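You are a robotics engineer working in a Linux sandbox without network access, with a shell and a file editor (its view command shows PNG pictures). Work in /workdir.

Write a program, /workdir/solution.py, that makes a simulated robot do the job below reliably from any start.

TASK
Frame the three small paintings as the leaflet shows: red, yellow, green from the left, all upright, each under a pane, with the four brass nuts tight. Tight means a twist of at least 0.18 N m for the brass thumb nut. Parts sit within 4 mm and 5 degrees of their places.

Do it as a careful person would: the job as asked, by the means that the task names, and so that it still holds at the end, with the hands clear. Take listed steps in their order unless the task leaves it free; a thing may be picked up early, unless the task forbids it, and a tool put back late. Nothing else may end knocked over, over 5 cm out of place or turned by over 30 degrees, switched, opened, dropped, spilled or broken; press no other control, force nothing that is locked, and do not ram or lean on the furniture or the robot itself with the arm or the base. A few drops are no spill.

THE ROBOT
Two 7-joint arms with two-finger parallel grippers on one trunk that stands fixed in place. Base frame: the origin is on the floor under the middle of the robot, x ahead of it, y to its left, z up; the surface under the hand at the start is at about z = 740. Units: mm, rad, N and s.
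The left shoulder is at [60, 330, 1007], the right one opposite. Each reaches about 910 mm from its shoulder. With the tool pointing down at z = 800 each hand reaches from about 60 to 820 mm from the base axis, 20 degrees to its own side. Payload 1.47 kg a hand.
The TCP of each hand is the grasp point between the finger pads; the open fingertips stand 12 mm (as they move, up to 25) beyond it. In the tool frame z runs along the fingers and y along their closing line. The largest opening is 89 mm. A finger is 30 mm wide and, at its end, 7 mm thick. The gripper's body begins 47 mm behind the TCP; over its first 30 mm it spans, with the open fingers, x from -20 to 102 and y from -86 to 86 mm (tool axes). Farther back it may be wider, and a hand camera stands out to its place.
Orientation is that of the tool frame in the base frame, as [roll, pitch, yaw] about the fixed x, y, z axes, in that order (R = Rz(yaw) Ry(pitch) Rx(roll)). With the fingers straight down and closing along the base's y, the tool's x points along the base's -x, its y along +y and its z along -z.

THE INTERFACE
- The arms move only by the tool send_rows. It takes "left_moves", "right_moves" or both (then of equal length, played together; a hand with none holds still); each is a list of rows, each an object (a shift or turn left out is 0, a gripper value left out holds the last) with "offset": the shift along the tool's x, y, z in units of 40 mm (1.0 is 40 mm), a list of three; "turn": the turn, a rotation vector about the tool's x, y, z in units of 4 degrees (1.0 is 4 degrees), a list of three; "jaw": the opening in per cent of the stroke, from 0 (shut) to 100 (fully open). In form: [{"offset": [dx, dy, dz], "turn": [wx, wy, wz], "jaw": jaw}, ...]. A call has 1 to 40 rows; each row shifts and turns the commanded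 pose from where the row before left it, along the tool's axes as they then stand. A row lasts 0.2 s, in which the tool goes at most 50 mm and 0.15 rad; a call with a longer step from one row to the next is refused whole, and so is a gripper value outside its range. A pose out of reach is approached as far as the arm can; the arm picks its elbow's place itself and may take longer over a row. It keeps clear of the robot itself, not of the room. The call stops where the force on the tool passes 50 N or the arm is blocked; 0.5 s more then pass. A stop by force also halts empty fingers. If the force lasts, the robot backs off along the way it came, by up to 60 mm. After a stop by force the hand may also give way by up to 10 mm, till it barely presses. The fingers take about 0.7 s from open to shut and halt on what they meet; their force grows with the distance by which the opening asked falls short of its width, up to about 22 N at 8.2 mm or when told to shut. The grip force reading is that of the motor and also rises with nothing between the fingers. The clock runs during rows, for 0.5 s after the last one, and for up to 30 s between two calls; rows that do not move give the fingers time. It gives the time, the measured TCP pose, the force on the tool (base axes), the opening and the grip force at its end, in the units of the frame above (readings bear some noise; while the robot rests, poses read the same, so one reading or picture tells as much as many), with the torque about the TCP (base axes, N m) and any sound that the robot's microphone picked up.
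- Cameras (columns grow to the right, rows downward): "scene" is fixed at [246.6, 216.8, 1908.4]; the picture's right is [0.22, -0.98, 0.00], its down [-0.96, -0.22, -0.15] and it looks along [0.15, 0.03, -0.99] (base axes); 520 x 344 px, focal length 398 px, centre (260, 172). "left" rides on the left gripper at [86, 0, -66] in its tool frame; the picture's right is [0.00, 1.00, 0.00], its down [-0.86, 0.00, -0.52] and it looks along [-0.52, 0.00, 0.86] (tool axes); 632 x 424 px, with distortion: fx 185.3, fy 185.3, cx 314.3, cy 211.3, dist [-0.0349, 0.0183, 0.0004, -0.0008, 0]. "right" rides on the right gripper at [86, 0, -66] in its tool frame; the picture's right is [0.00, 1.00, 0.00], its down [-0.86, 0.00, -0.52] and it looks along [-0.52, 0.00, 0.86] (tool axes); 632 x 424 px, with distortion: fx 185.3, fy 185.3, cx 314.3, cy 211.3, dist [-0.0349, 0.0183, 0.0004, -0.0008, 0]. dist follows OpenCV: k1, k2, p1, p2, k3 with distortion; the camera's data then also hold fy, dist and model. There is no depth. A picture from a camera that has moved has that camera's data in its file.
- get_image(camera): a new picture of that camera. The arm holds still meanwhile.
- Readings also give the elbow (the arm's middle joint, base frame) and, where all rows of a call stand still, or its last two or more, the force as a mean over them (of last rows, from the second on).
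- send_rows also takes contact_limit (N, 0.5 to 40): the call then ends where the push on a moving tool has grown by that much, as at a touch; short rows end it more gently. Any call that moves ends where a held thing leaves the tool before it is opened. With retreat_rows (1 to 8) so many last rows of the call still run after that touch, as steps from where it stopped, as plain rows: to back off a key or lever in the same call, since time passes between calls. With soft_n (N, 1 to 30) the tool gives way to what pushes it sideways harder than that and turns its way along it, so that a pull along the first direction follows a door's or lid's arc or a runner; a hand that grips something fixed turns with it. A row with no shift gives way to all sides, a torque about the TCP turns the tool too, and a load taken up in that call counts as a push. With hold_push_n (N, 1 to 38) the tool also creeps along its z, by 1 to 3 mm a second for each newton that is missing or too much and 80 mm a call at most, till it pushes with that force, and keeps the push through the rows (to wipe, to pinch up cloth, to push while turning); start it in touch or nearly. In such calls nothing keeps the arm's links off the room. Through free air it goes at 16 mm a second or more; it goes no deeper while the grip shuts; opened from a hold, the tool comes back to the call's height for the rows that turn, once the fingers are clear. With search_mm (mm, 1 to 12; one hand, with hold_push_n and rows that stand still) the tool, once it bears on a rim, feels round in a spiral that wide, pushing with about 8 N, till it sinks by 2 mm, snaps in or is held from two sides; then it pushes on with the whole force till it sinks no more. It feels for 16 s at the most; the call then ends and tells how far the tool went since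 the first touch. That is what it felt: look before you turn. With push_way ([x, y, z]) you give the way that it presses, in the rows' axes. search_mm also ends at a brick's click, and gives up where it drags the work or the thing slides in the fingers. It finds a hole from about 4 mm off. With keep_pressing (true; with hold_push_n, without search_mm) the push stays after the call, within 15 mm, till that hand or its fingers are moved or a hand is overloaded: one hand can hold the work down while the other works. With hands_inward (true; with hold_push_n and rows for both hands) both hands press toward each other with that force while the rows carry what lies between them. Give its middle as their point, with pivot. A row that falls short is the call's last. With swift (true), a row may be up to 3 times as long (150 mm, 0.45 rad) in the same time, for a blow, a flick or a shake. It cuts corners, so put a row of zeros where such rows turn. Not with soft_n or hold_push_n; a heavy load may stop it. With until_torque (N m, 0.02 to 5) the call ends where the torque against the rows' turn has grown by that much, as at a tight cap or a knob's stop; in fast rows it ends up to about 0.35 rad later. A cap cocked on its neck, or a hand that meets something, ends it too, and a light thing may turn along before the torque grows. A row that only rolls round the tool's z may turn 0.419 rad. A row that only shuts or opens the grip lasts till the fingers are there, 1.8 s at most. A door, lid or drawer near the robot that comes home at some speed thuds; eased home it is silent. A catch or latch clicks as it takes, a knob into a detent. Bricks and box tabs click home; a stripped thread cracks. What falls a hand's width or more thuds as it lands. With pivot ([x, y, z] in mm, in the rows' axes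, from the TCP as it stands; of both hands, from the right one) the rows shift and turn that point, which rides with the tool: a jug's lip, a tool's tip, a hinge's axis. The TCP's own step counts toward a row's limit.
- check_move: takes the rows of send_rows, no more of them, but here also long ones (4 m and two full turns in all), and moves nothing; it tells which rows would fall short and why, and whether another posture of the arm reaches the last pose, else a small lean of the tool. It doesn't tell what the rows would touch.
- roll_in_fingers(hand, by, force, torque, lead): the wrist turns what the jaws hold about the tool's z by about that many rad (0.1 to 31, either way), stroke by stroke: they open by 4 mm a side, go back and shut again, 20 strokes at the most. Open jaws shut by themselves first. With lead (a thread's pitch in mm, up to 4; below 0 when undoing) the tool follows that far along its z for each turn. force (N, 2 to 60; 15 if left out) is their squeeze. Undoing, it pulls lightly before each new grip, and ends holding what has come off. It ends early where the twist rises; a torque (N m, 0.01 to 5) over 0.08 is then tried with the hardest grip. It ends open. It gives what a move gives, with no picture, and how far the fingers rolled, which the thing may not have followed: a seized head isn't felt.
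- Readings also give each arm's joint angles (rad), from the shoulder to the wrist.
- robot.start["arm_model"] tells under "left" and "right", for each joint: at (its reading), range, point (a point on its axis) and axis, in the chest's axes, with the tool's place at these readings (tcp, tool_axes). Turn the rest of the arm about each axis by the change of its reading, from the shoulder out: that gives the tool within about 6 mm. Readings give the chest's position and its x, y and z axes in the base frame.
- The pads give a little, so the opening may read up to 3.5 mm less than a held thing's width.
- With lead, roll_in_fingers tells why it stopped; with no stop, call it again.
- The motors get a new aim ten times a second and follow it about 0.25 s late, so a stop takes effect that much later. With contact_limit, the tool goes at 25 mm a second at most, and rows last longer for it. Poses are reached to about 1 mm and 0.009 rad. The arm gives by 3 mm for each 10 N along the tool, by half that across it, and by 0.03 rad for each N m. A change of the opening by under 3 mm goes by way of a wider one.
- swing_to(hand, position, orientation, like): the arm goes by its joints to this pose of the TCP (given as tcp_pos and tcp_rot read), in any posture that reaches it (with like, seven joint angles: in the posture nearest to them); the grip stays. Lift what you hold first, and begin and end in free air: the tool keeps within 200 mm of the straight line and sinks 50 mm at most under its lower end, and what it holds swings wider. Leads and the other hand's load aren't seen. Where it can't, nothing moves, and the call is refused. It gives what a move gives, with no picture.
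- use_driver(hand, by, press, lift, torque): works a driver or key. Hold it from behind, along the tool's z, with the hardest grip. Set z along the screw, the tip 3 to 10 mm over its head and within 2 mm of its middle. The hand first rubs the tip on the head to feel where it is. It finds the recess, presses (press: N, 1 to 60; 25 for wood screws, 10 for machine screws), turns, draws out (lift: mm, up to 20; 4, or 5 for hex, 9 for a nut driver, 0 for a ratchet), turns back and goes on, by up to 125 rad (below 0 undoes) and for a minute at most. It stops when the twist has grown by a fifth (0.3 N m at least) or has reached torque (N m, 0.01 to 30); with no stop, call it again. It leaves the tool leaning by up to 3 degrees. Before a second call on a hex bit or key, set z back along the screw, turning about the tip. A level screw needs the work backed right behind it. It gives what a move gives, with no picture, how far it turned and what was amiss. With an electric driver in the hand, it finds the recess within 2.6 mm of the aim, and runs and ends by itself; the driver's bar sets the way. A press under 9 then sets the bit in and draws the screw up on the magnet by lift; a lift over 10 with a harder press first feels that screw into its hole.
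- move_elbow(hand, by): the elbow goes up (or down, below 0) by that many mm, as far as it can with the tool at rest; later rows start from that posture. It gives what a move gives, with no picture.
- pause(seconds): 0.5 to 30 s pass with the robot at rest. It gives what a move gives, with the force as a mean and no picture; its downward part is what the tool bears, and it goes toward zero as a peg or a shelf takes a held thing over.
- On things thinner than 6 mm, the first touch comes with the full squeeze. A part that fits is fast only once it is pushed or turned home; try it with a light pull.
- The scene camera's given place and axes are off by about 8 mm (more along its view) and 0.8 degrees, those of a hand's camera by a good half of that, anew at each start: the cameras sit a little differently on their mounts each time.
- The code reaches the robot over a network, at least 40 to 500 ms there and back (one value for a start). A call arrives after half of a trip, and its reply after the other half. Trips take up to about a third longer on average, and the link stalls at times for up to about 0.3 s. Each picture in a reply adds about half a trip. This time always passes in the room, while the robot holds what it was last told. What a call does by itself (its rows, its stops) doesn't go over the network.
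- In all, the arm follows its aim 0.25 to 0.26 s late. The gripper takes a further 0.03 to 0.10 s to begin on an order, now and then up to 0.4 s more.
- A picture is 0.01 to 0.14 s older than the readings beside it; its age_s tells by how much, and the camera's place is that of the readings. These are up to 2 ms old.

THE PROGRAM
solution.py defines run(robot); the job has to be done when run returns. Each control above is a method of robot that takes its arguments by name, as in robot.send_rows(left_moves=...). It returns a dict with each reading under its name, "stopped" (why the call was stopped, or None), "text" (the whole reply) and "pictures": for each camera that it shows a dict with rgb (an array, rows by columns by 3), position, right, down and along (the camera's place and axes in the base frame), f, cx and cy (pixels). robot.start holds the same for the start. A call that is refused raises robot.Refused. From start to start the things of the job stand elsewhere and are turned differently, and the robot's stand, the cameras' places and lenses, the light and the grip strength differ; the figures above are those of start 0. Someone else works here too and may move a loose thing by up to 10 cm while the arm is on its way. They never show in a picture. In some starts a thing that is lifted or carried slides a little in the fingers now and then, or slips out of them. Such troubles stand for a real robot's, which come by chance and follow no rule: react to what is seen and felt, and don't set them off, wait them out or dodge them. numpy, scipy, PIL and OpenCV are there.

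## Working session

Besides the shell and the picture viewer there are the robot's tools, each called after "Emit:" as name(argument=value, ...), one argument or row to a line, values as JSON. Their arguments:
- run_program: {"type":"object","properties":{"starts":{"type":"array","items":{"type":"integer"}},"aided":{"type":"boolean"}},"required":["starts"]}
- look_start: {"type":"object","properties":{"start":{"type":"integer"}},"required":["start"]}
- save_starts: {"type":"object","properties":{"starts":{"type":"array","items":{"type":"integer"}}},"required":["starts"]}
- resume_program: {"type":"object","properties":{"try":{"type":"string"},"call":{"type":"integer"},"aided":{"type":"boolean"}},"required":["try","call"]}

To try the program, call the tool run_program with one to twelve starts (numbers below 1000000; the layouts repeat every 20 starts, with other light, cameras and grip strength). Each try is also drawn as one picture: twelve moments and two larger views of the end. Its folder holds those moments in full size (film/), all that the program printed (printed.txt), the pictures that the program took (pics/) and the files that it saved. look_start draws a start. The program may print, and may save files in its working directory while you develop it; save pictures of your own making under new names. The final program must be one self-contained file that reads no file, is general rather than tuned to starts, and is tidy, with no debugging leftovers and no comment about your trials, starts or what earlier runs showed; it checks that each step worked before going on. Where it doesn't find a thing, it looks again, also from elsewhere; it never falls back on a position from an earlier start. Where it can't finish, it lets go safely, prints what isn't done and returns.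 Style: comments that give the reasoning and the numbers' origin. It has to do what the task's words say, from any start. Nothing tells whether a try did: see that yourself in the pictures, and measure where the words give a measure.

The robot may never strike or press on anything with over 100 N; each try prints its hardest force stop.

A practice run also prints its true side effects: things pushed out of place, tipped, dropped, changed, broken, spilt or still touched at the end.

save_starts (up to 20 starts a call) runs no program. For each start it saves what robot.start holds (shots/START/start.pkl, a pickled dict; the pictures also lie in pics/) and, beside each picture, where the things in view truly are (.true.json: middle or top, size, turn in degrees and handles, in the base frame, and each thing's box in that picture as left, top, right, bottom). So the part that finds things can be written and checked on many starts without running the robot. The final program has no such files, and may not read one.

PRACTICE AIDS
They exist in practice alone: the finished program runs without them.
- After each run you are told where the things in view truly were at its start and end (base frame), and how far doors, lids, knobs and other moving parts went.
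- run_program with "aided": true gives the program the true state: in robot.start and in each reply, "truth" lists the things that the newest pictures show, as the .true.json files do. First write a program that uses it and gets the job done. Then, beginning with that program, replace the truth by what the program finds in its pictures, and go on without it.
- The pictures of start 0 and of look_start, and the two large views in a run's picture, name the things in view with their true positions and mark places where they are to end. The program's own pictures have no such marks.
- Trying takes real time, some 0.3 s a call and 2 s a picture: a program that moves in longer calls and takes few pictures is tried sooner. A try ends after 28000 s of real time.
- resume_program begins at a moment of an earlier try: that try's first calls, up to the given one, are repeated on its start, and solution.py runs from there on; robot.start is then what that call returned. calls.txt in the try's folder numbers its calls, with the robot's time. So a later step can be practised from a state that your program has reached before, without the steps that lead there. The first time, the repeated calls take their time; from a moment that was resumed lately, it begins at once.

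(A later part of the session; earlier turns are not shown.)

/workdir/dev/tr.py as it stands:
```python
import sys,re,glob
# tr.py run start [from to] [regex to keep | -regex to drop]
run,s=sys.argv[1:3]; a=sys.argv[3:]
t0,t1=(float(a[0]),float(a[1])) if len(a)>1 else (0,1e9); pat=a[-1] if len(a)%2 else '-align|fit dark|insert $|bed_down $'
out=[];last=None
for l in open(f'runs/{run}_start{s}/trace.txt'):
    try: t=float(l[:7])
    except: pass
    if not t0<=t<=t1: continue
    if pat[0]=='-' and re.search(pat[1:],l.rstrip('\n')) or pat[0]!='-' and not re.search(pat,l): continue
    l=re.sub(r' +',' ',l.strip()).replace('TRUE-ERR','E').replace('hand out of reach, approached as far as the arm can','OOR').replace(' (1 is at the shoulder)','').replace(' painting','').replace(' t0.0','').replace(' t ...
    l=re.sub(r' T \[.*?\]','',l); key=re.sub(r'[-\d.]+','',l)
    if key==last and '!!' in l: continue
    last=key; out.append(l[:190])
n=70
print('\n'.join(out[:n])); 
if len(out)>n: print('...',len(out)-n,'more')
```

Emit:
run_program(
  starts=[20,21,22,24,27,33,35,36,25,28,32,39],
  aided=true,
)

```text
start 20: the program ran to its end; ended at 1945 s after 737 calls; force stops 0; side effects: none; picture: runs/022_start20/film.png
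truly, at the start (base frame, mm): frame back middle [494.0, 169.0, 765.0], turned -175.0 degrees; red painting middle [490.0, -120.0, 757.0], turned -91.0 degrees; acrylic pane middle [596.0, -34.0, 756.0], turned -91.0 degrees; yellow painting middle [490.0, -207.0, 757.0], turned -91.0 degrees; acrylic pane middle [595.0, -121.0, 756.0], turned -91.0 degrees; green painting middle [491.0, -33.0, 757.0], turned -91.0 degrees; acrylic pane middle [595.0, -208.0, 756.0], turned -91.0 degrees; window mount middle [484.0, 445.0, 756.0], turned 3.0 degrees; short frame rail middle [312.0, -13.0, 753.0], turned 97.0 degrees; long frame rail middle [470.0, 679.0, 747.0], turned 2.0 degrees; short frame rail middle [396.0, -289.0, 747.0], turned 2.0 degrees; long frame rail middle [415.0, 582.0, 760.0], turned 6.0 degrees; brass thumb nut middle [401.0, -145.0, 753.0], turned -78.0 degrees; brass thumb nut middle [411.0, -226.0, 753.0], turned 89.0 degrees; brass thumb nut middle [361.0, -204.0, 753.0], turned -68.0 degrees; brass thumb nut middle [293.0, -302.0, 747.0], turned 44.0 degrees
truly, at the end (base frame, mm): frame back middle [496.0, 171.0, 765.0], turned -176.0 degrees; red painting middle [578.0, 177.0, 757.0], turned -176.0 degrees; acrylic pane middle [577.0, 176.0, 762.0], turned -175.0 degrees; yellow painting middle [496.0, 170.0, 757.0], turned -176.0 degrees; acrylic pane middle [497.0, 170.0, 762.0], turned 4.0 degrees; green painting middle [415.0, 165.0, 757.0], turned -175.0 degrees; acrylic pane middle [414.0, 165.0, 762.0], turned 4.0 degrees; window mount middle [497.0, 170.0, 767.0], turned -176.0 degrees; short frame rail middle [629.0, 180.0, 776.0], turned 94.0 degrees; long frame rail middle [493.0, 230.0, 776.0], turned 4.0 degrees; short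 frame rail middle [363.0, 161.0, 776.0], turned -86.0 degrees; long frame rail middle [500.0, 111.0, 776.0], turned 4.0 degrees; brass thumb nut middle [359.0, 221.0, 789.0], turned -82.0 degrees; brass thumb nut middle [624.0, 240.0, 789.0], turned 68.0 degrees; brass thumb nut middle [633.0, 120.0, 789.0], turned -80.0 degrees; brass thumb nut middle [368.0, 101.0, 789.0], turned 17.0 degrees
MODE full
Trying again: the window mount slipped out of the left hand.
The three paintings are framed and the four nuts are tight.
1945.0 END real 3026 s

start 21: the program ran to its end; ended at 2065 s after 804 calls; force stops 0; side effects: none; picture: runs/022_start21/film.png
truly, at the start (base frame, mm): frame back middle [640.0, 126.0, 765.0], turned -90.0 degrees; red painting middle [585.0, -175.0, 757.0], turned -90.0 degrees; acrylic pane middle [690.0, -88.0, 756.0], turned -90.0 degrees; yellow painting middle [585.0, -262.0, 757.0], turned -90.0 degrees; acrylic pane middle [690.0, -175.0, 756.0], turned -90.0 degrees; green painting middle [585.0, -88.0, 757.0], turned -90.0 degrees; acrylic pane middle [690.0, -262.0, 756.0], turned -90.0 degrees; window mount middle [585.0, 403.0, 756.0], turned 0.0 degrees; short frame rail middle [578.0, -344.0, 747.0], turned -2.0 degrees; long frame rail middle [585.0, 510.0, 761.0], turned 0.0 degrees; short frame rail middle [442.0, 153.0, 747.0], turned 61.0 degrees; long frame rail middle [521.0, 610.0, 754.0], turned 11.0 degrees; brass thumb nut middle [507.0, -230.0, 753.0], turned 90.0 degrees; brass thumb nut middle [507.0, -282.0, 753.0], turned 90.0 degrees; brass thumb nut middle [393.0, -201.0, 747.0], turned -42.0 degrees; brass thumb nut middle [469.0, -358.0, 747.0], turned 131.0 degrees
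truly, at the end (base frame, mm): frame back middle [617.0, 125.0, 765.0], turned -90.0 degrees; red painting middle [617.0, 207.0, 757.0], turned -90.0 degrees; acrylic pane middle [616.0, 44.0, 762.0], turned -90.0 degrees; yellow painting middle [617.0, 126.0, 757.0], turned -90.0 degrees; acrylic pane middle [617.0, 125.0, 762.0], turned -90.0 degrees; green painting middle [617.0, 43.0, 757.0], turned -90.0 degrees; acrylic pane middle [617.0, 207.0, 762.0], turned -90.0 degrees; window mount middle [616.0, 125.0, 767.0], turned 90.0 degrees; short frame rail middle [616.0, -8.0, 776.0], turned 0.0 degrees; long frame rail middle [677.0, 125.0, 776.0], turned -90.0 degrees; short frame rail middle [618.0, 258.0, 776.0], turned 180.0 degrees; long frame rail middle [556.0, 126.0, 776.0], turned -90.0 degrees; brass thumb nut middle [557.0, -7.0, 789.0], turned 63.0 degrees; brass thumb nut middle [677.0, -8.0, 789.0], turned 23.0 degrees; brass thumb nut middle [557.0, 259.0, 789.0], turned 104.0 degrees; brass thumb nut middle [677.0, 258.0, 789.0], turned -19.0 degrees
MODE full
Trying again: the green painting slipped out of the left hand.
Trying again: the nut slipped out of the left hand.
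Trying again: the nut slipped out of the right hand.
The three paintings are framed and the four nuts are tight.
2064.8 END real 3243 s

start 22: the program ran to its end; ended at 1690 s after 724 calls; force stops 0; side effects: none; picture: runs/022_start22/film.png
truly, at the start (base frame, mm): frame back middle [447.0, 140.0, 765.0], turned 159.0 degrees; red painting middle [485.0, -175.0, 757.0], turned -90.0 degrees; acrylic pane middle [590.0, -88.0, 756.0], turned -90.0 degrees; yellow painting middle [485.0, -262.0, 757.0], turned -90.0 degrees; acrylic pane middle [590.0, -175.0, 756.0], turned -90.0 degrees; green painting middle [485.0, -88.0, 757.0], turned -90.0 degrees; acrylic pane middle [590.0, -262.0, 756.0], turned -90.0 degrees; window mount middle [489.0, 395.0, 756.0], turned 5.0 degrees; short frame rail middle [407.0, -120.0, 757.0], turned -90.0 degrees; long frame rail middle [443.0, 522.0, 761.0], turned -170.0 degrees; short frame rail middle [333.0, -82.0, 757.0], turned -92.0 degrees; long frame rail middle [499.0, 617.0, 753.0], turned -9.0 degrees; brass thumb nut middle [407.0, -230.0, 753.0], turned 90.0 degrees; brass thumb nut middle [376.0, -386.0, 747.0], turned -159.0 degrees; brass thumb nut middle [334.0, -211.0, 753.0], turned 2.0 degrees; brass thumb nut middle [308.0, -350.0, 747.0], turned -108.0 degrees
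truly, at the end (base frame, mm): frame back middle [446.0, 140.0, 765.0], turned 159.0 degrees; red painting middle [368.0, 168.0, 757.0], turned -20.0 degrees; acrylic pane middle [369.0, 169.0, 762.0], turned 160.0 degrees; yellow painting middle [445.0, 139.0, 757.0], turned -20.0 degrees; acrylic pane middle [445.0, 140.0, 762.0], turned -21.0 degrees; green painting middle [522.0, 110.0, 757.0], turned -20.0 degrees; acrylic pane middle [522.0, 111.0, 762.0], turned -21.0 degrees; window mount middle [447.0, 140.0, 767.0], turned -21.0 degrees; short frame rail middle [570.0, 92.0, 776.0], turned -110.0 degrees; long frame rail middle [467.0, 196.0, 776.0], turned 159.0 degrees; short frame rail middle [322.0, 187.0, 776.0], turned 69.0 degrees; long frame rail middle [425.0, 84.0, 776.0], turned -21.0 degrees; brass thumb nut middle [300.0, 131.0, 789.0], turned 73.0 degrees; brass thumb nut middle [549.0, 37.0, 789.0], turned -67.0 degrees; brass thumb nut middle [592.0, 149.0, 789.0], turned 21.0 degrees; brass thumb nut middle [343.0, 243.0, 789.0], turned 0.0 degrees
MODE full
Trying again: the window mount slipped out of the left hand.
The three paintings are framed and the four nuts are tight.
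1689.7 END real 2638 s

start 24: the program ran to its end; ended at 1890 s after 689 calls; force stops 0; side effects: none; picture: runs/022_start24/film.png
truly, at the start (base frame, mm): frame back middle [442.0, 128.0, 765.0], turned 14.0 degrees; red painting middle [485.0, -225.0, 757.0], turned -90.0 degrees; acrylic pane middle [590.0, -138.0, 756.0], turned -90.0 degrees; yellow painting middle [485.0, -312.0, 757.0], turned -90.0 degrees; acrylic pane middle [590.0, -225.0, 756.0], turned -90.0 degrees; green painting middle [485.0, -138.0, 757.0], turned -90.0 degrees; acrylic pane middle [590.0, -312.0, 756.0], turned -90.0 degrees; window mount middle [471.0, 344.0, 756.0], turned 2.0 degrees; short frame rail middle [467.0, -36.0, 747.0], turned 158.0 degrees; long frame rail middle [412.0, 447.0, 761.0], turned 2.0 degrees; short frame rail middle [357.0, -118.0, 757.0], turned -96.0 degrees; long frame rail middle [531.0, 589.0, 747.0], turned -3.0 degrees; brass thumb nut middle [407.0, -280.0, 753.0], turned 90.0 degrees; brass thumb nut middle [533.0, -400.0, 747.0], turned 1.0 degrees; brass thumb nut middle [305.0, -312.0, 747.0], turned -40.0 degrees; brass thumb nut middle [325.0, -375.0, 750.0], turned -16.0 degrees
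truly, at the end (base frame, mm): frame back middle [441.0, 129.0, 765.0], turned 14.0 degrees; red painting middle [520.0, 149.0, 757.0], turned -167.0 degrees; acrylic pane middle [522.0, 148.0, 762.0], turned 14.0 degrees; yellow painting middle [441.0, 130.0, 757.0], turned -166.0 degrees; acrylic pane middle [442.0, 130.0, 762.0], turned 13.0 degrees; green painting middle [361.0, 110.0, 757.0], turned -166.0 degrees; acrylic pane middle [362.0, 109.0, 762.0], turned 13.0 degrees; window mount middle [441.0, 129.0, 767.0], turned 14.0 degrees; short frame rail middle [572.0, 160.0, 776.0], turned 104.0 degrees; long frame rail middle [456.0, 71.0, 776.0], turned 14.0 degrees; short frame rail middle [313.0, 97.0, 776.0], turned -76.0 degrees; long frame rail middle [428.0, 188.0, 776.0], turned 14.0 degrees; brass thumb nut middle [585.0, 102.0, 789.0], turned 136.0 degrees; brass thumb nut middle [326.0, 40.0, 789.0], turned 70.0 degrees; brass thumb nut middle [556.0, 219.0, 789.0], turned -53.0 degrees; brass thumb nut middle [298.0, 156.0, 789.0], turned 150.0 degrees
MODE full
Trying again: the pane slipped out of the right hand.
Trying again: the pane has moved.
Trying again: the short rail slipped out of the left hand.
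Trying again: the nut slipped out of the right hand.
Trying again: the nut slipped out of the right hand.
The three paintings are framed and the four nuts are tight.
1889.9 END real 2909 s

start 27: the program ran to its end; ended at 1860 s after 689 calls; force stops 0; side effects: none; picture: runs/022_start27/film.png
truly, at the start (base frame, mm): frame back middle [575.0, 40.0, 765.0], turned -90.0 degrees; red painting middle [536.0, -266.0, 757.0], turned -88.0 degrees; acrylic pane middle [638.0, -175.0, 756.0], turned -88.0 degrees; yellow painting middle [539.0, -353.0, 757.0], turned -88.0 degrees; acrylic pane middle [641.0, -262.0, 756.0], turned -88.0 degrees; green painting middle [533.0, -179.0, 757.0], turned -88.0 degrees; acrylic pane middle [644.0, -349.0, 756.0], turned -88.0 degrees; window mount middle [539.0, 296.0, 756.0], turned 0.0 degrees; short frame rail middle [405.0, 46.0, 747.0], turned -5.0 degrees; long frame rail middle [600.0, 437.0, 760.0], turned 12.0 degrees; short frame rail middle [354.0, -147.0, 752.0], turned -91.0 degrees; long frame rail middle [500.0, 540.0, 747.0], turned 6.0 degrees; brass thumb nut middle [460.0, -324.0, 753.0], turned 92.0 degrees; brass thumb nut middle [565.0, -473.0, 747.0], turned 86.0 degrees; brass thumb nut middle [408.0, -326.0, 753.0], turned 92.0 degrees; brass thumb nut middle [449.0, -484.0, 747.0], turned -167.0 degrees
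truly, at the end (base frame, mm): frame back middle [573.0, 39.0, 765.0], turned -91.0 degrees; red painting middle [574.0, 122.0, 757.0], turned -91.0 degrees; acrylic pane middle [574.0, 39.0, 762.0], turned -90.0 degrees; yellow painting middle [574.0, 40.0, 757.0], turned -90.0 degrees; acrylic pane middle [573.0, -44.0, 762.0], turned -91.0 degrees; green painting middle [573.0, -43.0, 757.0], turned -91.0 degrees; acrylic pane middle [575.0, 121.0, 762.0], turned -90.0 degrees; window mount middle [574.0, 39.0, 767.0], turned 90.0 degrees; short frame rail middle [573.0, -94.0, 776.0], turned -1.0 degrees; long frame rail middle [514.0, 39.0, 776.0], turned -91.0 degrees; short frame rail middle [575.0, 172.0, 776.0], turned 180.0 degrees; long frame rail middle [634.0, 38.0, 776.0], turned -91.0 degrees; brass thumb nut middle [515.0, 172.0, 789.0], turned 50.0 degrees; brass thumb nut middle [632.0, -95.0, 789.0], turned -141.0 degrees; brass thumb nut middle [512.0, -94.0, 789.0], turned 64.0 degrees; brass thumb nut middle [635.0, 171.0, 789.0], turned 20.0 degrees
MODE full
Trying again: the pane slipped out of the right hand.
Trying again: the fingers got no hold on the pane.
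Trying again: the fingers got no hold on the pane.
Trying again: the nut has moved.
The three paintings are framed and the four nuts are tight.
1860.0 END real 2998 s

start 33: the program ran to its end; ended at 1903 s after 779 calls; force stops 0; side effects: none; picture: runs/022_start33/film.png
truly, at the start (base frame, mm): frame back middle [626.0, 187.0, 765.0], turned -91.0 degrees; red painting middle [585.0, -125.0, 757.0], turned -90.0 degrees; acrylic pane middle [690.0, -38.0, 756.0], turned -90.0 degrees; yellow painting middle [585.0, -212.0, 757.0], turned -90.0 degrees; acrylic pane middle [690.0, -125.0, 756.0], turned -90.0 degrees; green painting middle [585.0, -38.0, 757.0], turned -90.0 degrees; acrylic pane middle [690.0, -212.0, 756.0], turned -90.0 degrees; window mount middle [580.0, 455.0, 756.0], turned 3.0 degrees; short frame rail middle [466.0, -54.0, 757.0], turned -80.0 degrees; long frame rail middle [575.0, 561.0, 761.0], turned 3.0 degrees; short frame rail middle [479.0, 123.0, 747.0], turned 102.0 degrees; long frame rail middle [540.0, 696.0, 748.0], turned -16.0 degrees; brass thumb nut middle [507.0, -180.0, 753.0], turned 90.0 degrees; brass thumb nut middle [500.0, -319.0, 747.0], turned 91.0 degrees; brass thumb nut middle [393.0, -199.0, 747.0], turned 73.0 degrees; brass thumb nut middle [421.0, -275.0, 750.0], turned 69.0 degrees
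truly, at the end (base frame, mm): frame back middle [624.0, 189.0, 765.0], turned -91.0 degrees; red painting middle [624.0, 271.0, 757.0], turned -91.0 degrees; acrylic pane middle [625.0, 270.0, 762.0], turned -90.0 degrees; yellow painting middle [624.0, 189.0, 757.0], turned -91.0 degrees; acrylic pane middle [623.0, 106.0, 762.0], turned -91.0 degrees; green painting middle [622.0, 108.0, 757.0], turned -91.0 degrees; acrylic pane middle [624.0, 189.0, 762.0], turned -90.0 degrees; window mount middle [624.0, 190.0, 767.0], turned -91.0 degrees; short frame rail middle [627.0, 322.0, 776.0], turned -1.0 degrees; long frame rail middle [684.0, 188.0, 776.0], turned -91.0 degrees; short frame rail middle [622.0, 56.0, 776.0], turned 179.0 degrees; long frame rail middle [565.0, 191.0, 776.0], turned -91.0 degrees; brass thumb nut middle [566.0, 323.0, 789.0], turned -165.0 degrees; brass thumb nut middle [681.0, 55.0, 789.0], turned 167.0 degrees; brass thumb nut middle [686.0, 320.0, 789.0], turned 113.0 degrees; brass thumb nut middle [561.0, 57.0, 789.0], turned -136.0 degrees
MODE full
Trying again: the pane slipped out of the left hand.
The three paintings are framed and the four nuts are tight.
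1902.9 END real 2873 s

start 35: the program ran to its end; ended at 3041 s after 970 calls; force stops 0; side effects: none; picture: runs/022_start35/film.png
truly, at the start (base frame, mm): frame back middle [572.0, 240.0, 765.0], turned -91.0 degrees; red painting middle [635.0, -75.0, 757.0], turned -90.0 degrees; acrylic pane middle [740.0, 12.0, 756.0], turned -90.0 degrees; yellow painting middle [635.0, -162.0, 757.0], turned -90.0 degrees; acrylic pane middle [740.0, -75.0, 756.0], turned -90.0 degrees; green painting middle [635.0, 12.0, 757.0], turned -90.0 degrees; acrylic pane middle [740.0, -162.0, 756.0], turned -90.0 degrees; window mount middle [627.0, 505.0, 756.0], turned 1.0 degrees; short frame rail middle [557.0, -20.0, 757.0], turned -90.0 degrees; long frame rail middle [625.0, 612.0, 761.0], turned 1.0 degrees; short frame rail middle [457.0, 95.0, 752.0], turned 93.0 degrees; long frame rail middle [713.0, 686.0, 759.0], turned -7.0 degrees; brass thumb nut middle [557.0, -130.0, 753.0], turned 90.0 degrees; brass thumb nut middle [596.0, -226.0, 750.0], turned -146.0 degrees; brass thumb nut middle [443.0, -90.0, 747.0], turned 77.0 degrees; brass thumb nut middle [661.0, -284.0, 747.0], turned -45.0 degrees
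truly, at the end (base frame, mm): frame back middle [572.0, 240.0, 765.0], turned -91.0 degrees; red painting middle [575.0, 322.0, 757.0], turned -91.0 degrees; acrylic pane middle [568.0, 151.0, 767.0], turned -91.0 degrees; yellow painting middle [572.0, 239.0, 757.0], turned -92.0 degrees; acrylic pane middle [575.0, 322.0, 762.0], turned -93.0 degrees; green painting middle [569.0, 158.0, 757.0], turned -91.0 degrees; acrylic pane middle [570.0, 158.0, 762.0], turned -91.0 degrees; window mount middle [627.0, 505.0, 756.0], turned 1.0 degrees; short frame rail middle [557.0, -20.0, 757.0], turned -90.0 degrees; long frame rail middle [625.0, 612.0, 761.0], turned 1.0 degrees; short frame rail middle [457.0, 95.0, 752.0], turned 93.0 degrees; long frame rail middle [713.0, 686.0, 759.0], turned -7.0 degrees; brass thumb nut middle [557.0, -130.0, 753.0], turned 90.0 degrees; brass thumb nut middle [596.0, -226.0, 750.0], turned -147.0 degrees; brass thumb nut middle [443.0, -90.0, 747.0], turned 77.0 degrees; brass thumb nut middle [661.0, -284.0, 747.0], turned -45.0 degrees
MODE full
Trying again: the pane slipped out of the left hand.
Trying again: the pane slipped out of the left hand.
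Trying again: a pane was not where it had been.
Trying again: a pane was not where it had been.
Trying again: no pane is to be found.
Trying again: a pane was not where it had been.
Trying again: the fingers got no hold on the pane.
Stopped: no pane is to be found. Not done: pane, window mount, short rail, short rail, long rail, long rail, nut, nut, nut, nut.
3040.4 END real 4374 s

start 36: the program ran to its end; ended at 1638 s after 631 calls; force stops 0; side effects: none; picture: runs/022_start36/film.png
truly, at the start (base frame, mm): frame back middle [454.0, 109.0, 765.0], turned -179.0 degrees; red painting middle [423.0, -141.0, 757.0], turned -88.0 degrees; acrylic pane middle [524.0, -50.0, 756.0], turned -88.0 degrees; yellow painting middle [425.0, -228.0, 757.0], turned -88.0 degrees; acrylic pane middle [527.0, -137.0, 756.0], turned -88.0 degrees; green painting middle [420.0, -54.0, 757.0], turned -88.0 degrees; acrylic pane middle [530.0, -224.0, 756.0], turned -88.0 degrees; window mount middle [416.0, 401.0, 756.0], turned -2.0 degrees; short frame rail middle [343.0, -89.0, 757.0], turned -88.0 degrees; long frame rail middle [469.0, 643.0, 747.0], turned -178.0 degrees; short frame rail middle [318.0, -369.0, 747.0], turned -166.0 degrees; long frame rail middle [422.0, 560.0, 761.0], turned -2.0 degrees; brass thumb nut middle [346.0, -199.0, 753.0], turned 92.0 degrees; brass thumb nut middle [348.0, -251.0, 753.0], turned 92.0 degrees; brass thumb nut middle [294.0, -200.0, 753.0], turned 92.0 degrees; brass thumb nut middle [255.0, -305.0, 747.0], turned -85.0 degrees
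truly, at the end (base frame, mm): frame back middle [454.0, 109.0, 765.0], turned -179.0 degrees; red painting middle [536.0, 111.0, 757.0], turned -179.0 degrees; acrylic pane middle [373.0, 107.0, 762.0], turned -179.0 degrees; yellow painting middle [455.0, 109.0, 757.0], turned -179.0 degrees; acrylic pane middle [536.0, 110.0, 762.0], turned -179.0 degrees; green painting middle [373.0, 108.0, 757.0], turned -179.0 degrees; acrylic pane middle [454.0, 110.0, 762.0], turned 1.0 degrees; window mount middle [455.0, 110.0, 767.0], turned -179.0 degrees; short frame rail middle [587.0, 111.0, 776.0], turned -88.0 degrees; long frame rail middle [453.0, 170.0, 776.0], turned -179.0 degrees; short frame rail middle [321.0, 108.0, 776.0], turned -89.0 degrees; long frame rail middle [456.0, 49.0, 776.0], turned 1.0 degrees; brass thumb nut middle [490.0, 26.0, 752.0], turned 89.0 degrees; brass thumb nut middle [586.0, 171.0, 789.0], turned 97.0 degrees; brass thumb nut middle [294.0, -200.0, 753.0], turned 92.0 degrees; brass thumb nut middle [255.0, -305.0, 747.0], turned -85.0 degrees
MODE full
Trying again: the window mount slipped out of the left hand.
Trying again: the nut slipped out of the left hand.
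Trying again: the nut slipped out of the left hand.
Trying again: the nut has moved.
Trying again: a nut was not where it had been.
Trying again: a nut was not where it had been.
Trying again: a nut was not where it had been.
Trying again: a nut was not where it had been.
Trying again: a nut was not where it had been.
Stopped: a nut was not where it had been. Not done: nut, nut, nut.
1637.6 END real 2400 s

start 25: the program ran to its end; ended at 512 s after 206 calls; force stops 0; side effects: none; picture: runs/022_start25/film.png
truly, at the start (base frame, mm): frame back middle [561.0, 125.0, 765.0], turned -32.0 degrees; red painting middle [585.0, -175.0, 757.0], turned -90.0 degrees; acrylic pane middle [690.0, -88.0, 756.0], turned -90.0 degrees; yellow painting middle [585.0, -262.0, 757.0], turned -90.0 degrees; acrylic pane middle [690.0, -175.0, 756.0], turned -90.0 degrees; green painting middle [585.0, -88.0, 757.0], turned -90.0 degrees; acrylic pane middle [690.0, -262.0, 756.0], turned -90.0 degrees; window mount middle [574.0, 399.0, 756.0], turned -3.0 degrees; short frame rail middle [507.0, -120.0, 757.0], turned -90.0 degrees; long frame rail middle [579.0, 506.0, 761.0], turned -3.0 degrees; short frame rail middle [455.0, -120.0, 757.0], turned -90.0 degrees; long frame rail middle [577.0, 600.0, 756.0], turned 162.0 degrees; brass thumb nut middle [507.0, -230.0, 753.0], turned 90.0 degrees; brass thumb nut middle [490.0, -367.0, 747.0], turned -99.0 degrees; brass thumb nut middle [455.0, -230.0, 753.0], turned 90.0 degrees; brass thumb nut middle [390.0, -316.0, 747.0], turned 90.0 degrees
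truly, at the end (base frame, mm): frame back middle [561.0, 125.0, 765.0], turned -32.0 degrees; red painting middle [700.0, 51.0, 761.0], turned -122.0 degrees; acrylic pane middle [690.0, -88.0, 756.0], turned -90.0 degrees; yellow painting middle [585.0, -262.0, 757.0], turned -90.0 degrees; acrylic pane middle [690.0, -175.0, 756.0], turned -90.0 degrees; green painting middle [585.0, -88.0, 757.0], turned -90.0 degrees; acrylic pane middle [690.0, -262.0, 756.0], turned -90.0 degrees; window mount middle [574.0, 399.0, 756.0], turned -3.0 degrees; short frame rail middle [507.0, -120.0, 757.0], turned -90.0 degrees; long frame rail middle [579.0, 506.0, 761.0], turned -3.0 degrees; short frame rail middle [455.0, -120.0, 757.0], turned -90.0 degrees; long frame rail middle [577.0, 600.0, 756.0], turned 162.0 degrees; brass thumb nut middle [507.0, -230.0, 753.0], turned 90.0 degrees; brass thumb nut middle [490.0, -367.0, 747.0], turned -99.0 degrees; brass thumb nut middle [455.0, -230.0, 753.0], turned 90.0 degrees; brass thumb nut middle [390.0, -316.0, 747.0], turned 90.0 degrees
MODE edge
Trying again: the red painting slipped out of the right hand.
Trying again: no hand can bring the red painting to its place.
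Trying again: no hand can bring the red painting to its place.
Trying again: no hand can bring the red painting to its place.
Trying again: no hand can bring the red painting to its place.
Trying again: no hand can bring the red painting to its place.
Trying again: no hand can bring the red painting to its place.
Trying again: no hand can bring the red painting to its place.
Stopped: no hand can bring the red painting to its place. Not done: red painting, yellow painting, green painting, pane, pane, pane, window mount, short rail, short rail, long rail, long rail, nut, nut, nut, nut.
 512.1 END real 757 s

start 28: the program ran to its end; ended at 838 s after 465 calls; force stops 0; side effects: none; picture: runs/022_start28/film.png
truly, at the start (base frame, mm): frame back middle [533.0, 194.0, 765.0], turned 14.0 degrees; red painting middle [521.0, -88.0, 757.0], turned -88.0 degrees; acrylic pane middle [622.0, 3.0, 756.0], turned -88.0 degrees; yellow painting middle [525.0, -175.0, 757.0], turned -88.0 degrees; acrylic pane middle [626.0, -84.0, 756.0], turned -88.0 degrees; green painting middle [517.0, -1.0, 757.0], turned -88.0 degrees; acrylic pane middle [630.0, -171.0, 756.0], turned -88.0 degrees; window mount middle [531.0, 449.0, 756.0], turned -2.0 degrees; short frame rail middle [417.0, -13.0, 757.0], turned -64.0 degrees; long frame rail middle [535.0, 555.0, 761.0], turned -2.0 degrees; short frame rail middle [337.0, -59.0, 747.0], turned -90.0 degrees; long frame rail middle [496.0, 695.0, 747.0], turned -165.0 degrees; brass thumb nut middle [445.0, -147.0, 753.0], turned 92.0 degrees; brass thumb nut middle [494.0, -284.0, 747.0], turned -43.0 degrees; brass thumb nut middle [400.0, -162.0, 753.0], turned -153.0 degrees; brass thumb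 nut middle [440.0, -358.0, 747.0], turned -62.0 degrees
truly, at the end (base frame, mm): frame back middle [533.0, 194.0, 765.0], turned 14.0 degrees; red painting middle [613.0, 214.0, 757.0], turned -166.0 degrees; acrylic pane middle [612.0, 214.0, 762.0], turned 14.0 degrees; yellow painting middle [534.0, 193.0, 757.0], turned -166.0 degrees; acrylic pane middle [533.0, 194.0, 762.0], turned -166.0 degrees; green painting middle [454.0, 174.0, 757.0], turned -166.0 degrees; acrylic pane middle [454.0, 173.0, 762.0], turned 14.0 degrees; window mount middle [531.0, 449.0, 756.0], turned -2.0 degrees; short frame rail middle [417.0, -13.0, 757.0], turned -64.0 degrees; long frame rail middle [535.0, 555.0, 761.0], turned -2.0 degrees; short frame rail middle [337.0, -59.0, 747.0], turned -90.0 degrees; long frame rail middle [496.0, 695.0, 747.0], turned -165.0 degrees; brass thumb nut middle [445.0, -147.0, 753.0], turned 92.0 degrees; brass thumb nut middle [494.0, -284.0, 747.0], turned -43.0 degrees; brass thumb nut middle [400.0, -162.0, 753.0], turned -153.0 degrees; brass thumb nut middle [440.0, -358.0, 747.0], turned -62.0 degrees
MODE edge
Trying again: the fingers got no hold on the pane.
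The three paintings are framed and the four nuts are tight.
 838.2 END real 1144 s

start 32: the program ran to its end; ended at 844 s after 476 calls; force stops 0; side effects: none; picture: runs/022_start32/film.png
truly, at the start (base frame, mm): frame back middle [573.0, 234.0, 765.0], turned -84.0 degrees; red painting middle [535.0, -75.0, 757.0], turned -90.0 degrees; acrylic pane middle [640.0, 12.0, 756.0], turned -90.0 degrees; yellow painting middle [535.0, -162.0, 757.0], turned -90.0 degrees; acrylic pane middle [640.0, -75.0, 756.0], turned -90.0 degrees; green painting middle [535.0, 12.0, 757.0], turned -90.0 degrees; acrylic pane middle [640.0, -162.0, 756.0], turned -90.0 degrees; window mount middle [535.0, 503.0, 756.0], turned 0.0 degrees; short frame rail middle [403.0, 220.0, 747.0], turned 139.0 degrees; long frame rail middle [551.0, 595.0, 761.0], turned 179.0 degrees; short frame rail middle [393.0, -279.0, 747.0], turned -32.0 degrees; long frame rail middle [598.0, 713.0, 747.0], turned 178.0 degrees; brass thumb nut middle [443.0, -172.0, 753.0], turned 155.0 degrees; brass thumb nut middle [511.0, -299.0, 747.0], turned -24.0 degrees; brass thumb nut middle [385.0, -148.0, 753.0], turned 178.0 degrees; brass thumb nut middle [357.0, -192.0, 747.0], turned 175.0 degrees
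truly, at the end (base frame, mm): frame back middle [573.0, 234.0, 765.0], turned -84.0 degrees; red painting middle [565.0, 315.0, 757.0], turned -84.0 degrees; acrylic pane middle [564.0, 316.0, 762.0], turned -84.0 degrees; yellow painting middle [573.0, 234.0, 757.0], turned -85.0 degrees; acrylic pane middle [574.0, 235.0, 762.0], turned 97.0 degrees; green painting middle [582.0, 153.0, 757.0], turned -83.0 degrees; acrylic pane middle [582.0, 152.0, 762.0], turned -84.0 degrees; window mount middle [535.0, 503.0, 756.0], turned 0.0 degrees; short frame rail middle [403.0, 220.0, 747.0], turned 139.0 degrees; long frame rail middle [551.0, 595.0, 761.0], turned 179.0 degrees; short frame rail middle [393.0, -279.0, 747.0], turned -32.0 degrees; long frame rail middle [598.0, 713.0, 747.0], turned 178.0 degrees; brass thumb nut middle [434.0, -180.0, 753.0], turned 157.0 degrees; brass thumb nut middle [511.0, -299.0, 747.0], turned -24.0 degrees; brass thumb nut middle [374.0, -160.0, 753.0], turned 179.0 degrees; brass thumb nut middle [342.0, -197.0, 747.0], turned 124.0 degrees
MODE edge
Trying again: a yellow painting was not where it had been.
Trying again: the fingers got no hold on the pane.
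The three paintings are framed and the four nuts are tight.
 844.4 END real 1212 s

start 39: the program ran to its end; ended at 483 s after 202 calls; force stops 0; side effects: none; picture: runs/022_start39/film.png
truly, at the start (base frame, mm): frame back middle [624.0, 141.0, 765.0], turned -96.0 degrees; red painting middle [535.0, -175.0, 757.0], turned -90.0 degrees; acrylic pane middle [640.0, -88.0, 756.0], turned -90.0 degrees; yellow painting middle [535.0, -262.0, 757.0], turned -90.0 degrees; acrylic pane middle [640.0, -175.0, 756.0], turned -90.0 degrees; green painting middle [535.0, -88.0, 757.0], turned -90.0 degrees; acrylic pane middle [640.0, -262.0, 756.0], turned -90.0 degrees; window mount middle [535.0, 403.0, 756.0], turned 0.0 degrees; short frame rail middle [397.0, 71.0, 747.0], turned 121.0 degrees; long frame rail middle [535.0, 510.0, 761.0], turned 0.0 degrees; short frame rail middle [399.0, -92.0, 757.0], turned -177.0 degrees; long frame rail middle [546.0, 641.0, 753.0], turned 28.0 degrees; brass thumb nut middle [457.0, -230.0, 753.0], turned 90.0 degrees; brass thumb nut middle [380.0, -359.0, 747.0], turned 135.0 degrees; brass thumb nut middle [340.0, -227.0, 747.0], turned -77.0 degrees; brass thumb nut middle [404.0, -300.0, 753.0], turned 128.0 degrees
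truly, at the end (base frame, mm): frame back middle [624.0, 141.0, 765.0], turned -96.0 degrees; red painting middle [632.0, 223.0, 757.0], turned -97.0 degrees; acrylic pane middle [640.0, -88.0, 756.0], turned -90.0 degrees; yellow painting middle [535.0, -262.0, 757.0], turned -90.0 degrees; acrylic pane middle [640.0, -175.0, 756.0], turned -90.0 degrees; green painting middle [575.0, -11.0, 760.0], turned -92.0 degrees; acrylic pane middle [640.0, -262.0, 756.0], turned -90.0 degrees; window mount middle [535.0, 403.0, 756.0], turned 0.0 degrees; short frame rail middle [397.0, 71.0, 747.0], turned 121.0 degrees; long frame rail middle [535.0, 510.0, 761.0], turned 0.0 degrees; short frame rail middle [399.0, -92.0, 757.0], turned -177.0 degrees; long frame rail middle [546.0, 641.0, 753.0], turned 28.0 degrees; brass thumb nut middle [457.0, -230.0, 753.0], turned 90.0 degrees; brass thumb nut middle [380.0, -359.0, 747.0], turned 135.0 degrees; brass thumb nut middle [340.0, -227.0, 747.0], turned -77.0 degrees; brass thumb nut middle [404.0, -300.0, 753.0], turned 128.0 degrees
MODE edge
Trying again: the fingers got no hold on the red painting.
Trying again: the right hand met something on its way.
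Trying again: the right hand met something on its way.
Trying again: the right hand met something on its way.
Trying again: the right hand met something on its way.
Trying again: the right hand met something on its way.
Trying again: the right hand met something on its way.
Trying again: the right hand met something on its way.
Stopped: the right hand met something on its way. Not done: yellow painting, green painting, pane, pane, pane, window mount, short rail, short rail, long rail, long rail, nut, nut, nut, nut.
 482.7 END real 829 s
```

```bash
cd /workdir; cp -r src /tmp/src_022; python dev/tr.py 022 39 200 490 '-align|fit dark|insert $|bed_down $|untwist|measure.*sup 0.[0-4]' | cut -c1-230 | head -60
```

```text
205.8 feel -> left 1.7 of 5.2 tips 764.4 part [631.9 222.7 762.8] F [-0.6, 0.4, 0.1] stop
207.3 jaw -> 88: w 88.0 f 0 tips 768.6 F [-0.3, 0.5, 0.5]
215.4 feel -> left 5.5 of 19.0 tips 759.5 part F [0.7, 1.0, 0.2] stop
215.4 touch -> 19.2
215.4 inspect right green (534.0 -91.0 751.0 y-90.0)
232.1 measure # [23, 24] (534.8 -87.9 754.3 y-90.5 t0.5) sup 0.95 n 137 E [-0.2 0.1 0.3] yaw -0.5
232.1 pick left cost 0.0 grip (0.0 0.0 24.8 y-90.0) goal (582.5 -6.9 802.3 y-95.7) RELAY j 52
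242.0 fit print # [25] sup 1.00 n 72 moved [ 0.01 0.49 -0.01] [0.1 0.2 0.3]
246.2 feel -> left -0.5 of 7.4 tips 758.0 part F [-0.3, -0.1, 0.2]
247.2 jaw -> 57: w 56.8 f 0 tips 756.0 F [-0.2, 0.2, 0.6]
249.7 jaw -> 0: w 51.9 f 20 tips 756.2 F [0.0, 0.2, 0.9]
250.9 EDGE (151.4994455361555, -24.378556701070398, 62)
256.1 jaw -> 64: w 63.9 f 0 tips 806.3 F [0.8, 0.3, -0.6]
257.3 fill ===== green [82. 0. 14.]
257.3 inspect left green (581.6 -7.1 748.0 y-95.8)
268.6 measure* # [26, 27] (575.8 -9.2 757.5 y86.4 t41.6) sup 1.00 n 144 E [-0.3 -0.2 -0.2] yaw 179.4 tilt 42
268.6 measure* # [26, 27] (575.8 -9.2 757.5 y-93.6 t41.5) sup 1.00 n 144 E [-0.3 -0.2 -0.2] yaw -0.6 tilt 42
268.6 pick right cost 20.3 grip (0.0 0.0 24.8 y-90.0) goal (614.2 59.5 754.3 y-96.2) seat j 52
291.8 fit print # [28] sup 1.00 n 72 moved [-0.49 0.33 0.05] [-0.11 -0.05 -0.39]
293.7 TROUBLE the right hand met something on its way
293.7 fill ===== green [82. 0. 14.]
293.7 inspect right green (576.2 -8.9 757.9 y-94.0 t41.5)
302.2 measure* # [29, 30] (576.2 -9.0 757.5 y-94.0 t41.7) sup 0.88 n 127 E [ 0.1 0. -0.3] yaw -1.0 tilt 42
302.2 measure* # [29, 30] (576.2 -9.0 757.5 y-94.0 t41.7) sup 0.88 n 127 E [ 0.1 0. -0.3] yaw -1.0 tilt 42
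302.2 pick right cost 18.9 grip (0.0 0.0 24.8 y-90.0) goal (614.2 59.5 754.3 y-96.2) seat j 52
317.8 fit print # [31] sup 1.00 n 72 moved [-0.17 -0.31 0.25] [-0.2 -0.15 0.04]
319.5 TROUBLE the right hand met something on its way
319.5 fill ===== green [82. 0. 14.]
319.5 inspect right green (575.9 -9.0 757.8 y-93.9 t41.6)
328.1 measure* # [32, 33] (576.5 -9.3 757.8 y-94.0 t41.9) sup 0.90 n 129 E [ 0.3 -0.3 0.1] yaw -1.0 tilt 42
328.1 measure* # [32, 33] (576.5 -9.3 757.8 y-94.0 t41.9) sup 0.89 n 128 E [ 0.3 -0.3 0.1] yaw -1.0 tilt 42
328.1 pick right cost 19.7 grip (0.0 0.0 24.8 y-90.0) goal (614.2 59.5 754.3 y-96.2) seat j 52
342.8 fit print # [34] sup 1.00 n 72 moved [-0.16 -0.11 0.03] [-0.15 -0.2 -0.08]
344.6 TROUBLE the right hand met something on its way
344.6 fill ===== green [82. 0. 14.]
344.6 inspect right green (576.4 -9.2 758.0 y-94.0 t41.7)
353.6 measure* # [35, 36] (576.4 -9.2 757.7 y-94.0 t41.8) sup 0.90 n 129 E [ 0.2 -0.2 -0. ] yaw -1.0 tilt 42
353.6 measure* # [35, 36] (576.4 -9.2 757.7 y-94.0 t41.8) sup 0.90 n 129 E [ 0.2 -0.2 -0. ] yaw -1.0 tilt 42
353.6 pick right cost 20.1 grip (0.0 0.0 24.8 y-90.0) goal (614.2 59.5 754.3 y-96.2) seat j 52
370.6 fit print # [37] sup 1.00 n 72 moved [-0.32 -0.1 -0.02] [-0.21 -0.19 -0.04]
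372.4 TROUBLE the right hand met something on its way
372.4 fill ===== green [82. 0. 14.]
372.4 inspect right green (576.3 -8.9 757.9 y-94.0 t41.7)
381.0 measure* # [38, 39] (576.4 -9.1 757.8 y-94.0 t41.9) sup 0.90 n 129 E [ 0.3 -0.1 0.1] yaw -1.0 tilt 42
381.0 measure* # [38, 39] (576.4 -9.1 757.9 y-94.0 t41.9) sup 0.90 n 129 E [ 0.3 -0.1 0.1] yaw -1.0 tilt 42
381.0 pick right cost 19.8 grip (0.0 0.0 24.8 y-90.0) goal (614.2 59.5 754.3 y-96.2) seat j 52
396.2 fit print # [40] sup 1.00 n 72 moved [-0.05 -0.31 -0. ] [ 0.04 -0.04 -0.09]
398.0 TROUBLE the right hand met something on its way
398.0 fill ===== green [82. 0. 14.]
398.0 inspect right green (576.1 -9.1 757.9 y-94.1 t41.9)
406.9 measure* # [41, 42] (576.3 -9.2 757.9 y-94.0 t41.9) sup 0.89 n 128 E [ 0.2 -0.2 0.2] yaw -1.0 tilt 42
406.9 measure* # [41, 42] (576.3 -9.2 757.9 y-94.0 t41.9) sup 0.89 n 128 E [ 0.2 -0.2 0.1] yaw -1.0 tilt 42
406.9 pick right cost 19.4 grip (0.0 0.0 24.8 y-90.0) goal (614.2 59.5 754.3 y-96.2) seat j 52
423.1 fit print # [43] sup 1.00 n 72 moved [-0.04 -0.28 0.05] [ 0.12 -0.08 -0.13]
424.8 TROUBLE the right hand met something on its way
424.8 fill ===== green [82. 0. 14.]
424.8 inspect right green (576.0 -9.2 758.0 y-94.2 t41.8)
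433.8 measure* # [44, 45] (575.8 -9.2 757.7 y-93.4 t40.7) sup 0.88 n 127 E [ 0.7 -0.1 0. ] yaw -1.4 tilt 41
433.8 measure* # [44, 45] (575.8 -9.2 757.7 y-93.4 t40.7) sup 0.88 n 127 E [ 0.7 -0.1 0. ] yaw -1.4 tilt 41
433.8 pick right cost 17.8 grip (0.0 10.0 24.8 y-90.0) goal (614.2 59.5 754.3 y-96.2) seat j 52
```

```bash
cd /workdir && python dev/tr.py 022 25 70 260 '-align|fit dark|insert $|bed_down $|untwist|measure.*sup 0.[0-4]' | cut -c1-200 | head -40;  python dev/tr.py 022 25 0 80 'survey' | cut -c1-100
```

```text
70.1 calibrate -> [-2.04 2.82 -9.66] [-0.29 -0.25 -0.57] (561.1 124.4 740.1 y-31.8) E [ 0.1 -0.5 0.1] yaw 0.2
70.1 survey -> leaflet (773.9 134.0 744.0 y2.0 t30.0) red p(585.0 -175.0 751.0 y-90.8) yello(585.0 -262.0 751.0 y-90.8) green(588.0 -91.0 751.0 y-90.0) windo(573.0 398.0 753.0 y-4.1) long (5
70.1 inspect right red (585.0 -175.0 751.0 y-90.8)
94.4 measure # [13, 14] (585.1 -175.0 754.1 y-89.9 t0.4) sup 1.00 n 144 E [ 0.1 -0. 0.1] yaw 0.1
94.4 pick right cost 0.0 grip (0.0 0.0 24.8 y-90.0) goal (407.3 165.2 802.1 y-46.6) RELAY j 52
98.0 fit print # [15] sup 1.00 n 72 moved [0.03 0.05 0.02] [ 0.07 0.02 -0.01]
102.5 feel -> left 0.7 of 7.2 tips 759.0 part F [-0.2, 1.3, 0.1]
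103.6 jaw -> 57: w 56.9 f 0 tips 757.1 F [0.0, 0.6, -0.6]
106.1 jaw -> 0: w 52.3 f 28 tips 756.1 F [-0.8, 0.3, 0.1]
107.5 EDGE (-152.28329195886482, -46.370458475419426, 62)
111.1 !! right stopped in row 8 (right hand): the held thing left the tool; the commanded pose is now the measured one [] [0.771, 0.463, 0.031, 1.817, -0.009, 0.86, 0.243] (452.9 76.7 835.1 
111.1 inspect left red (452.9 76.9 748.0 y-57.8)
123.1 measure* # [16, 17] (451.2 64.1 753.1 y-68.4 t17.3) sup 1.00 n 144 E [-0.3 0.3 -0. ] yaw -1.4 tilt 17
123.1 measure* # [16, 17] (451.2 64.1 753.1 y-68.4 t17.3) sup 1.00 n 144 E [-0.3 0.3 -0. ] yaw -1.4 tilt 17
123.1 pick left cost 0.0 grip (0.0 0.0 24.8 y-90.0) goal (694.5 53.4 802.1 y-121.3) RELAY j 52
136.5 fit print # [18] sup 1.00 n 72 moved [-0.07 0.1 -0.05] [ 0.13 -0.2 -0.03]
140.1 feel -> left -0.2 of 6.5 tips 746.6 part F [-0.1, 1.4, -0.1]
141.3 jaw -> 57: w 56.8 f 0 tips 745.9 F [0.2, 0.0, 0.3]
142.9 jaw -> 0: w 52.1 f 28 tips 745.7 F [-0.5, -1.5, 0.1]
144.2 EDGE (150.78853654582628, 9.843399606402258, 62)
151.3 jaw -> 64: w 64.0 f 0 tips 806.5 F [-0.1, -0.5, 0.1]
152.5 fill ===== red [-82. 0. 14.]
152.5 inspect left red (695.3 53.9 748.0 y-121.5)
156.8 measure* # [19, 20] (698.3 51.6 758.9 y58.4 t29.6) sup 1.00 n 144 E [-0.5 -0.1 0.5] yaw -179.6 tilt 30
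156.8 measure* # [19, 20] (698.3 51.6 758.9 y-121.6 t29.6) sup 1.00 n 144 E [-0.5 -0.1 0.5] yaw 0.4 tilt 30
188.0 TROUBLE no hand can bring the red to its place
188.0 fill ===== red [-82. 0. 14.]
188.0 inspect left red (698.3 51.6 758.9 y-121.6 t29.6)
198.6 measure* # [25, 26] (699.1 50.8 755.3 y-22.3 t49.0) sup 0.54 n 39 E [-2.2 -2.2 -3.7] yaw 99.7 tilt 30
198.6 measure* # [25, 26] (697.9 51.8 758.9 y-122.0 t30.3) sup 0.99 n 143 E [-0.8 -0. 0.5] yaw 0.0 tilt 30
233.3 TROUBLE no hand can bring the red to its place
233.3 fill ===== red [-82. 0. 14.]
233.3 inspect left red (697.9 51.8 758.9 y-122.0 t30.3)
243.8 measure* # [31, 32] (698.1 51.2 756.7 y-22.5 t49.1) sup 0.56 n 40 E [-3. -1.7 -2.4] yaw 99.5 tilt 30
243.8 measure* # [31, 32] (696.4 54.9 772.7 y-22.3 t49.2) sup 0.54 n 39 E [-4.8 1.9 13.6] yaw 99.7 tilt 30
243.8 measure* # [31, 32] (697.9 52.1 758.8 y-121.9 t30.3) sup 0.99 n 142 E [-0.8 0.2 0.4] yaw 0.1 tilt 30
70.1 survey -> leaflet (773.9 134.0 744.0 y2.0 t30.0) red p(585.0 -175.0 751.0 y-90.8) yello(585.0 -
```

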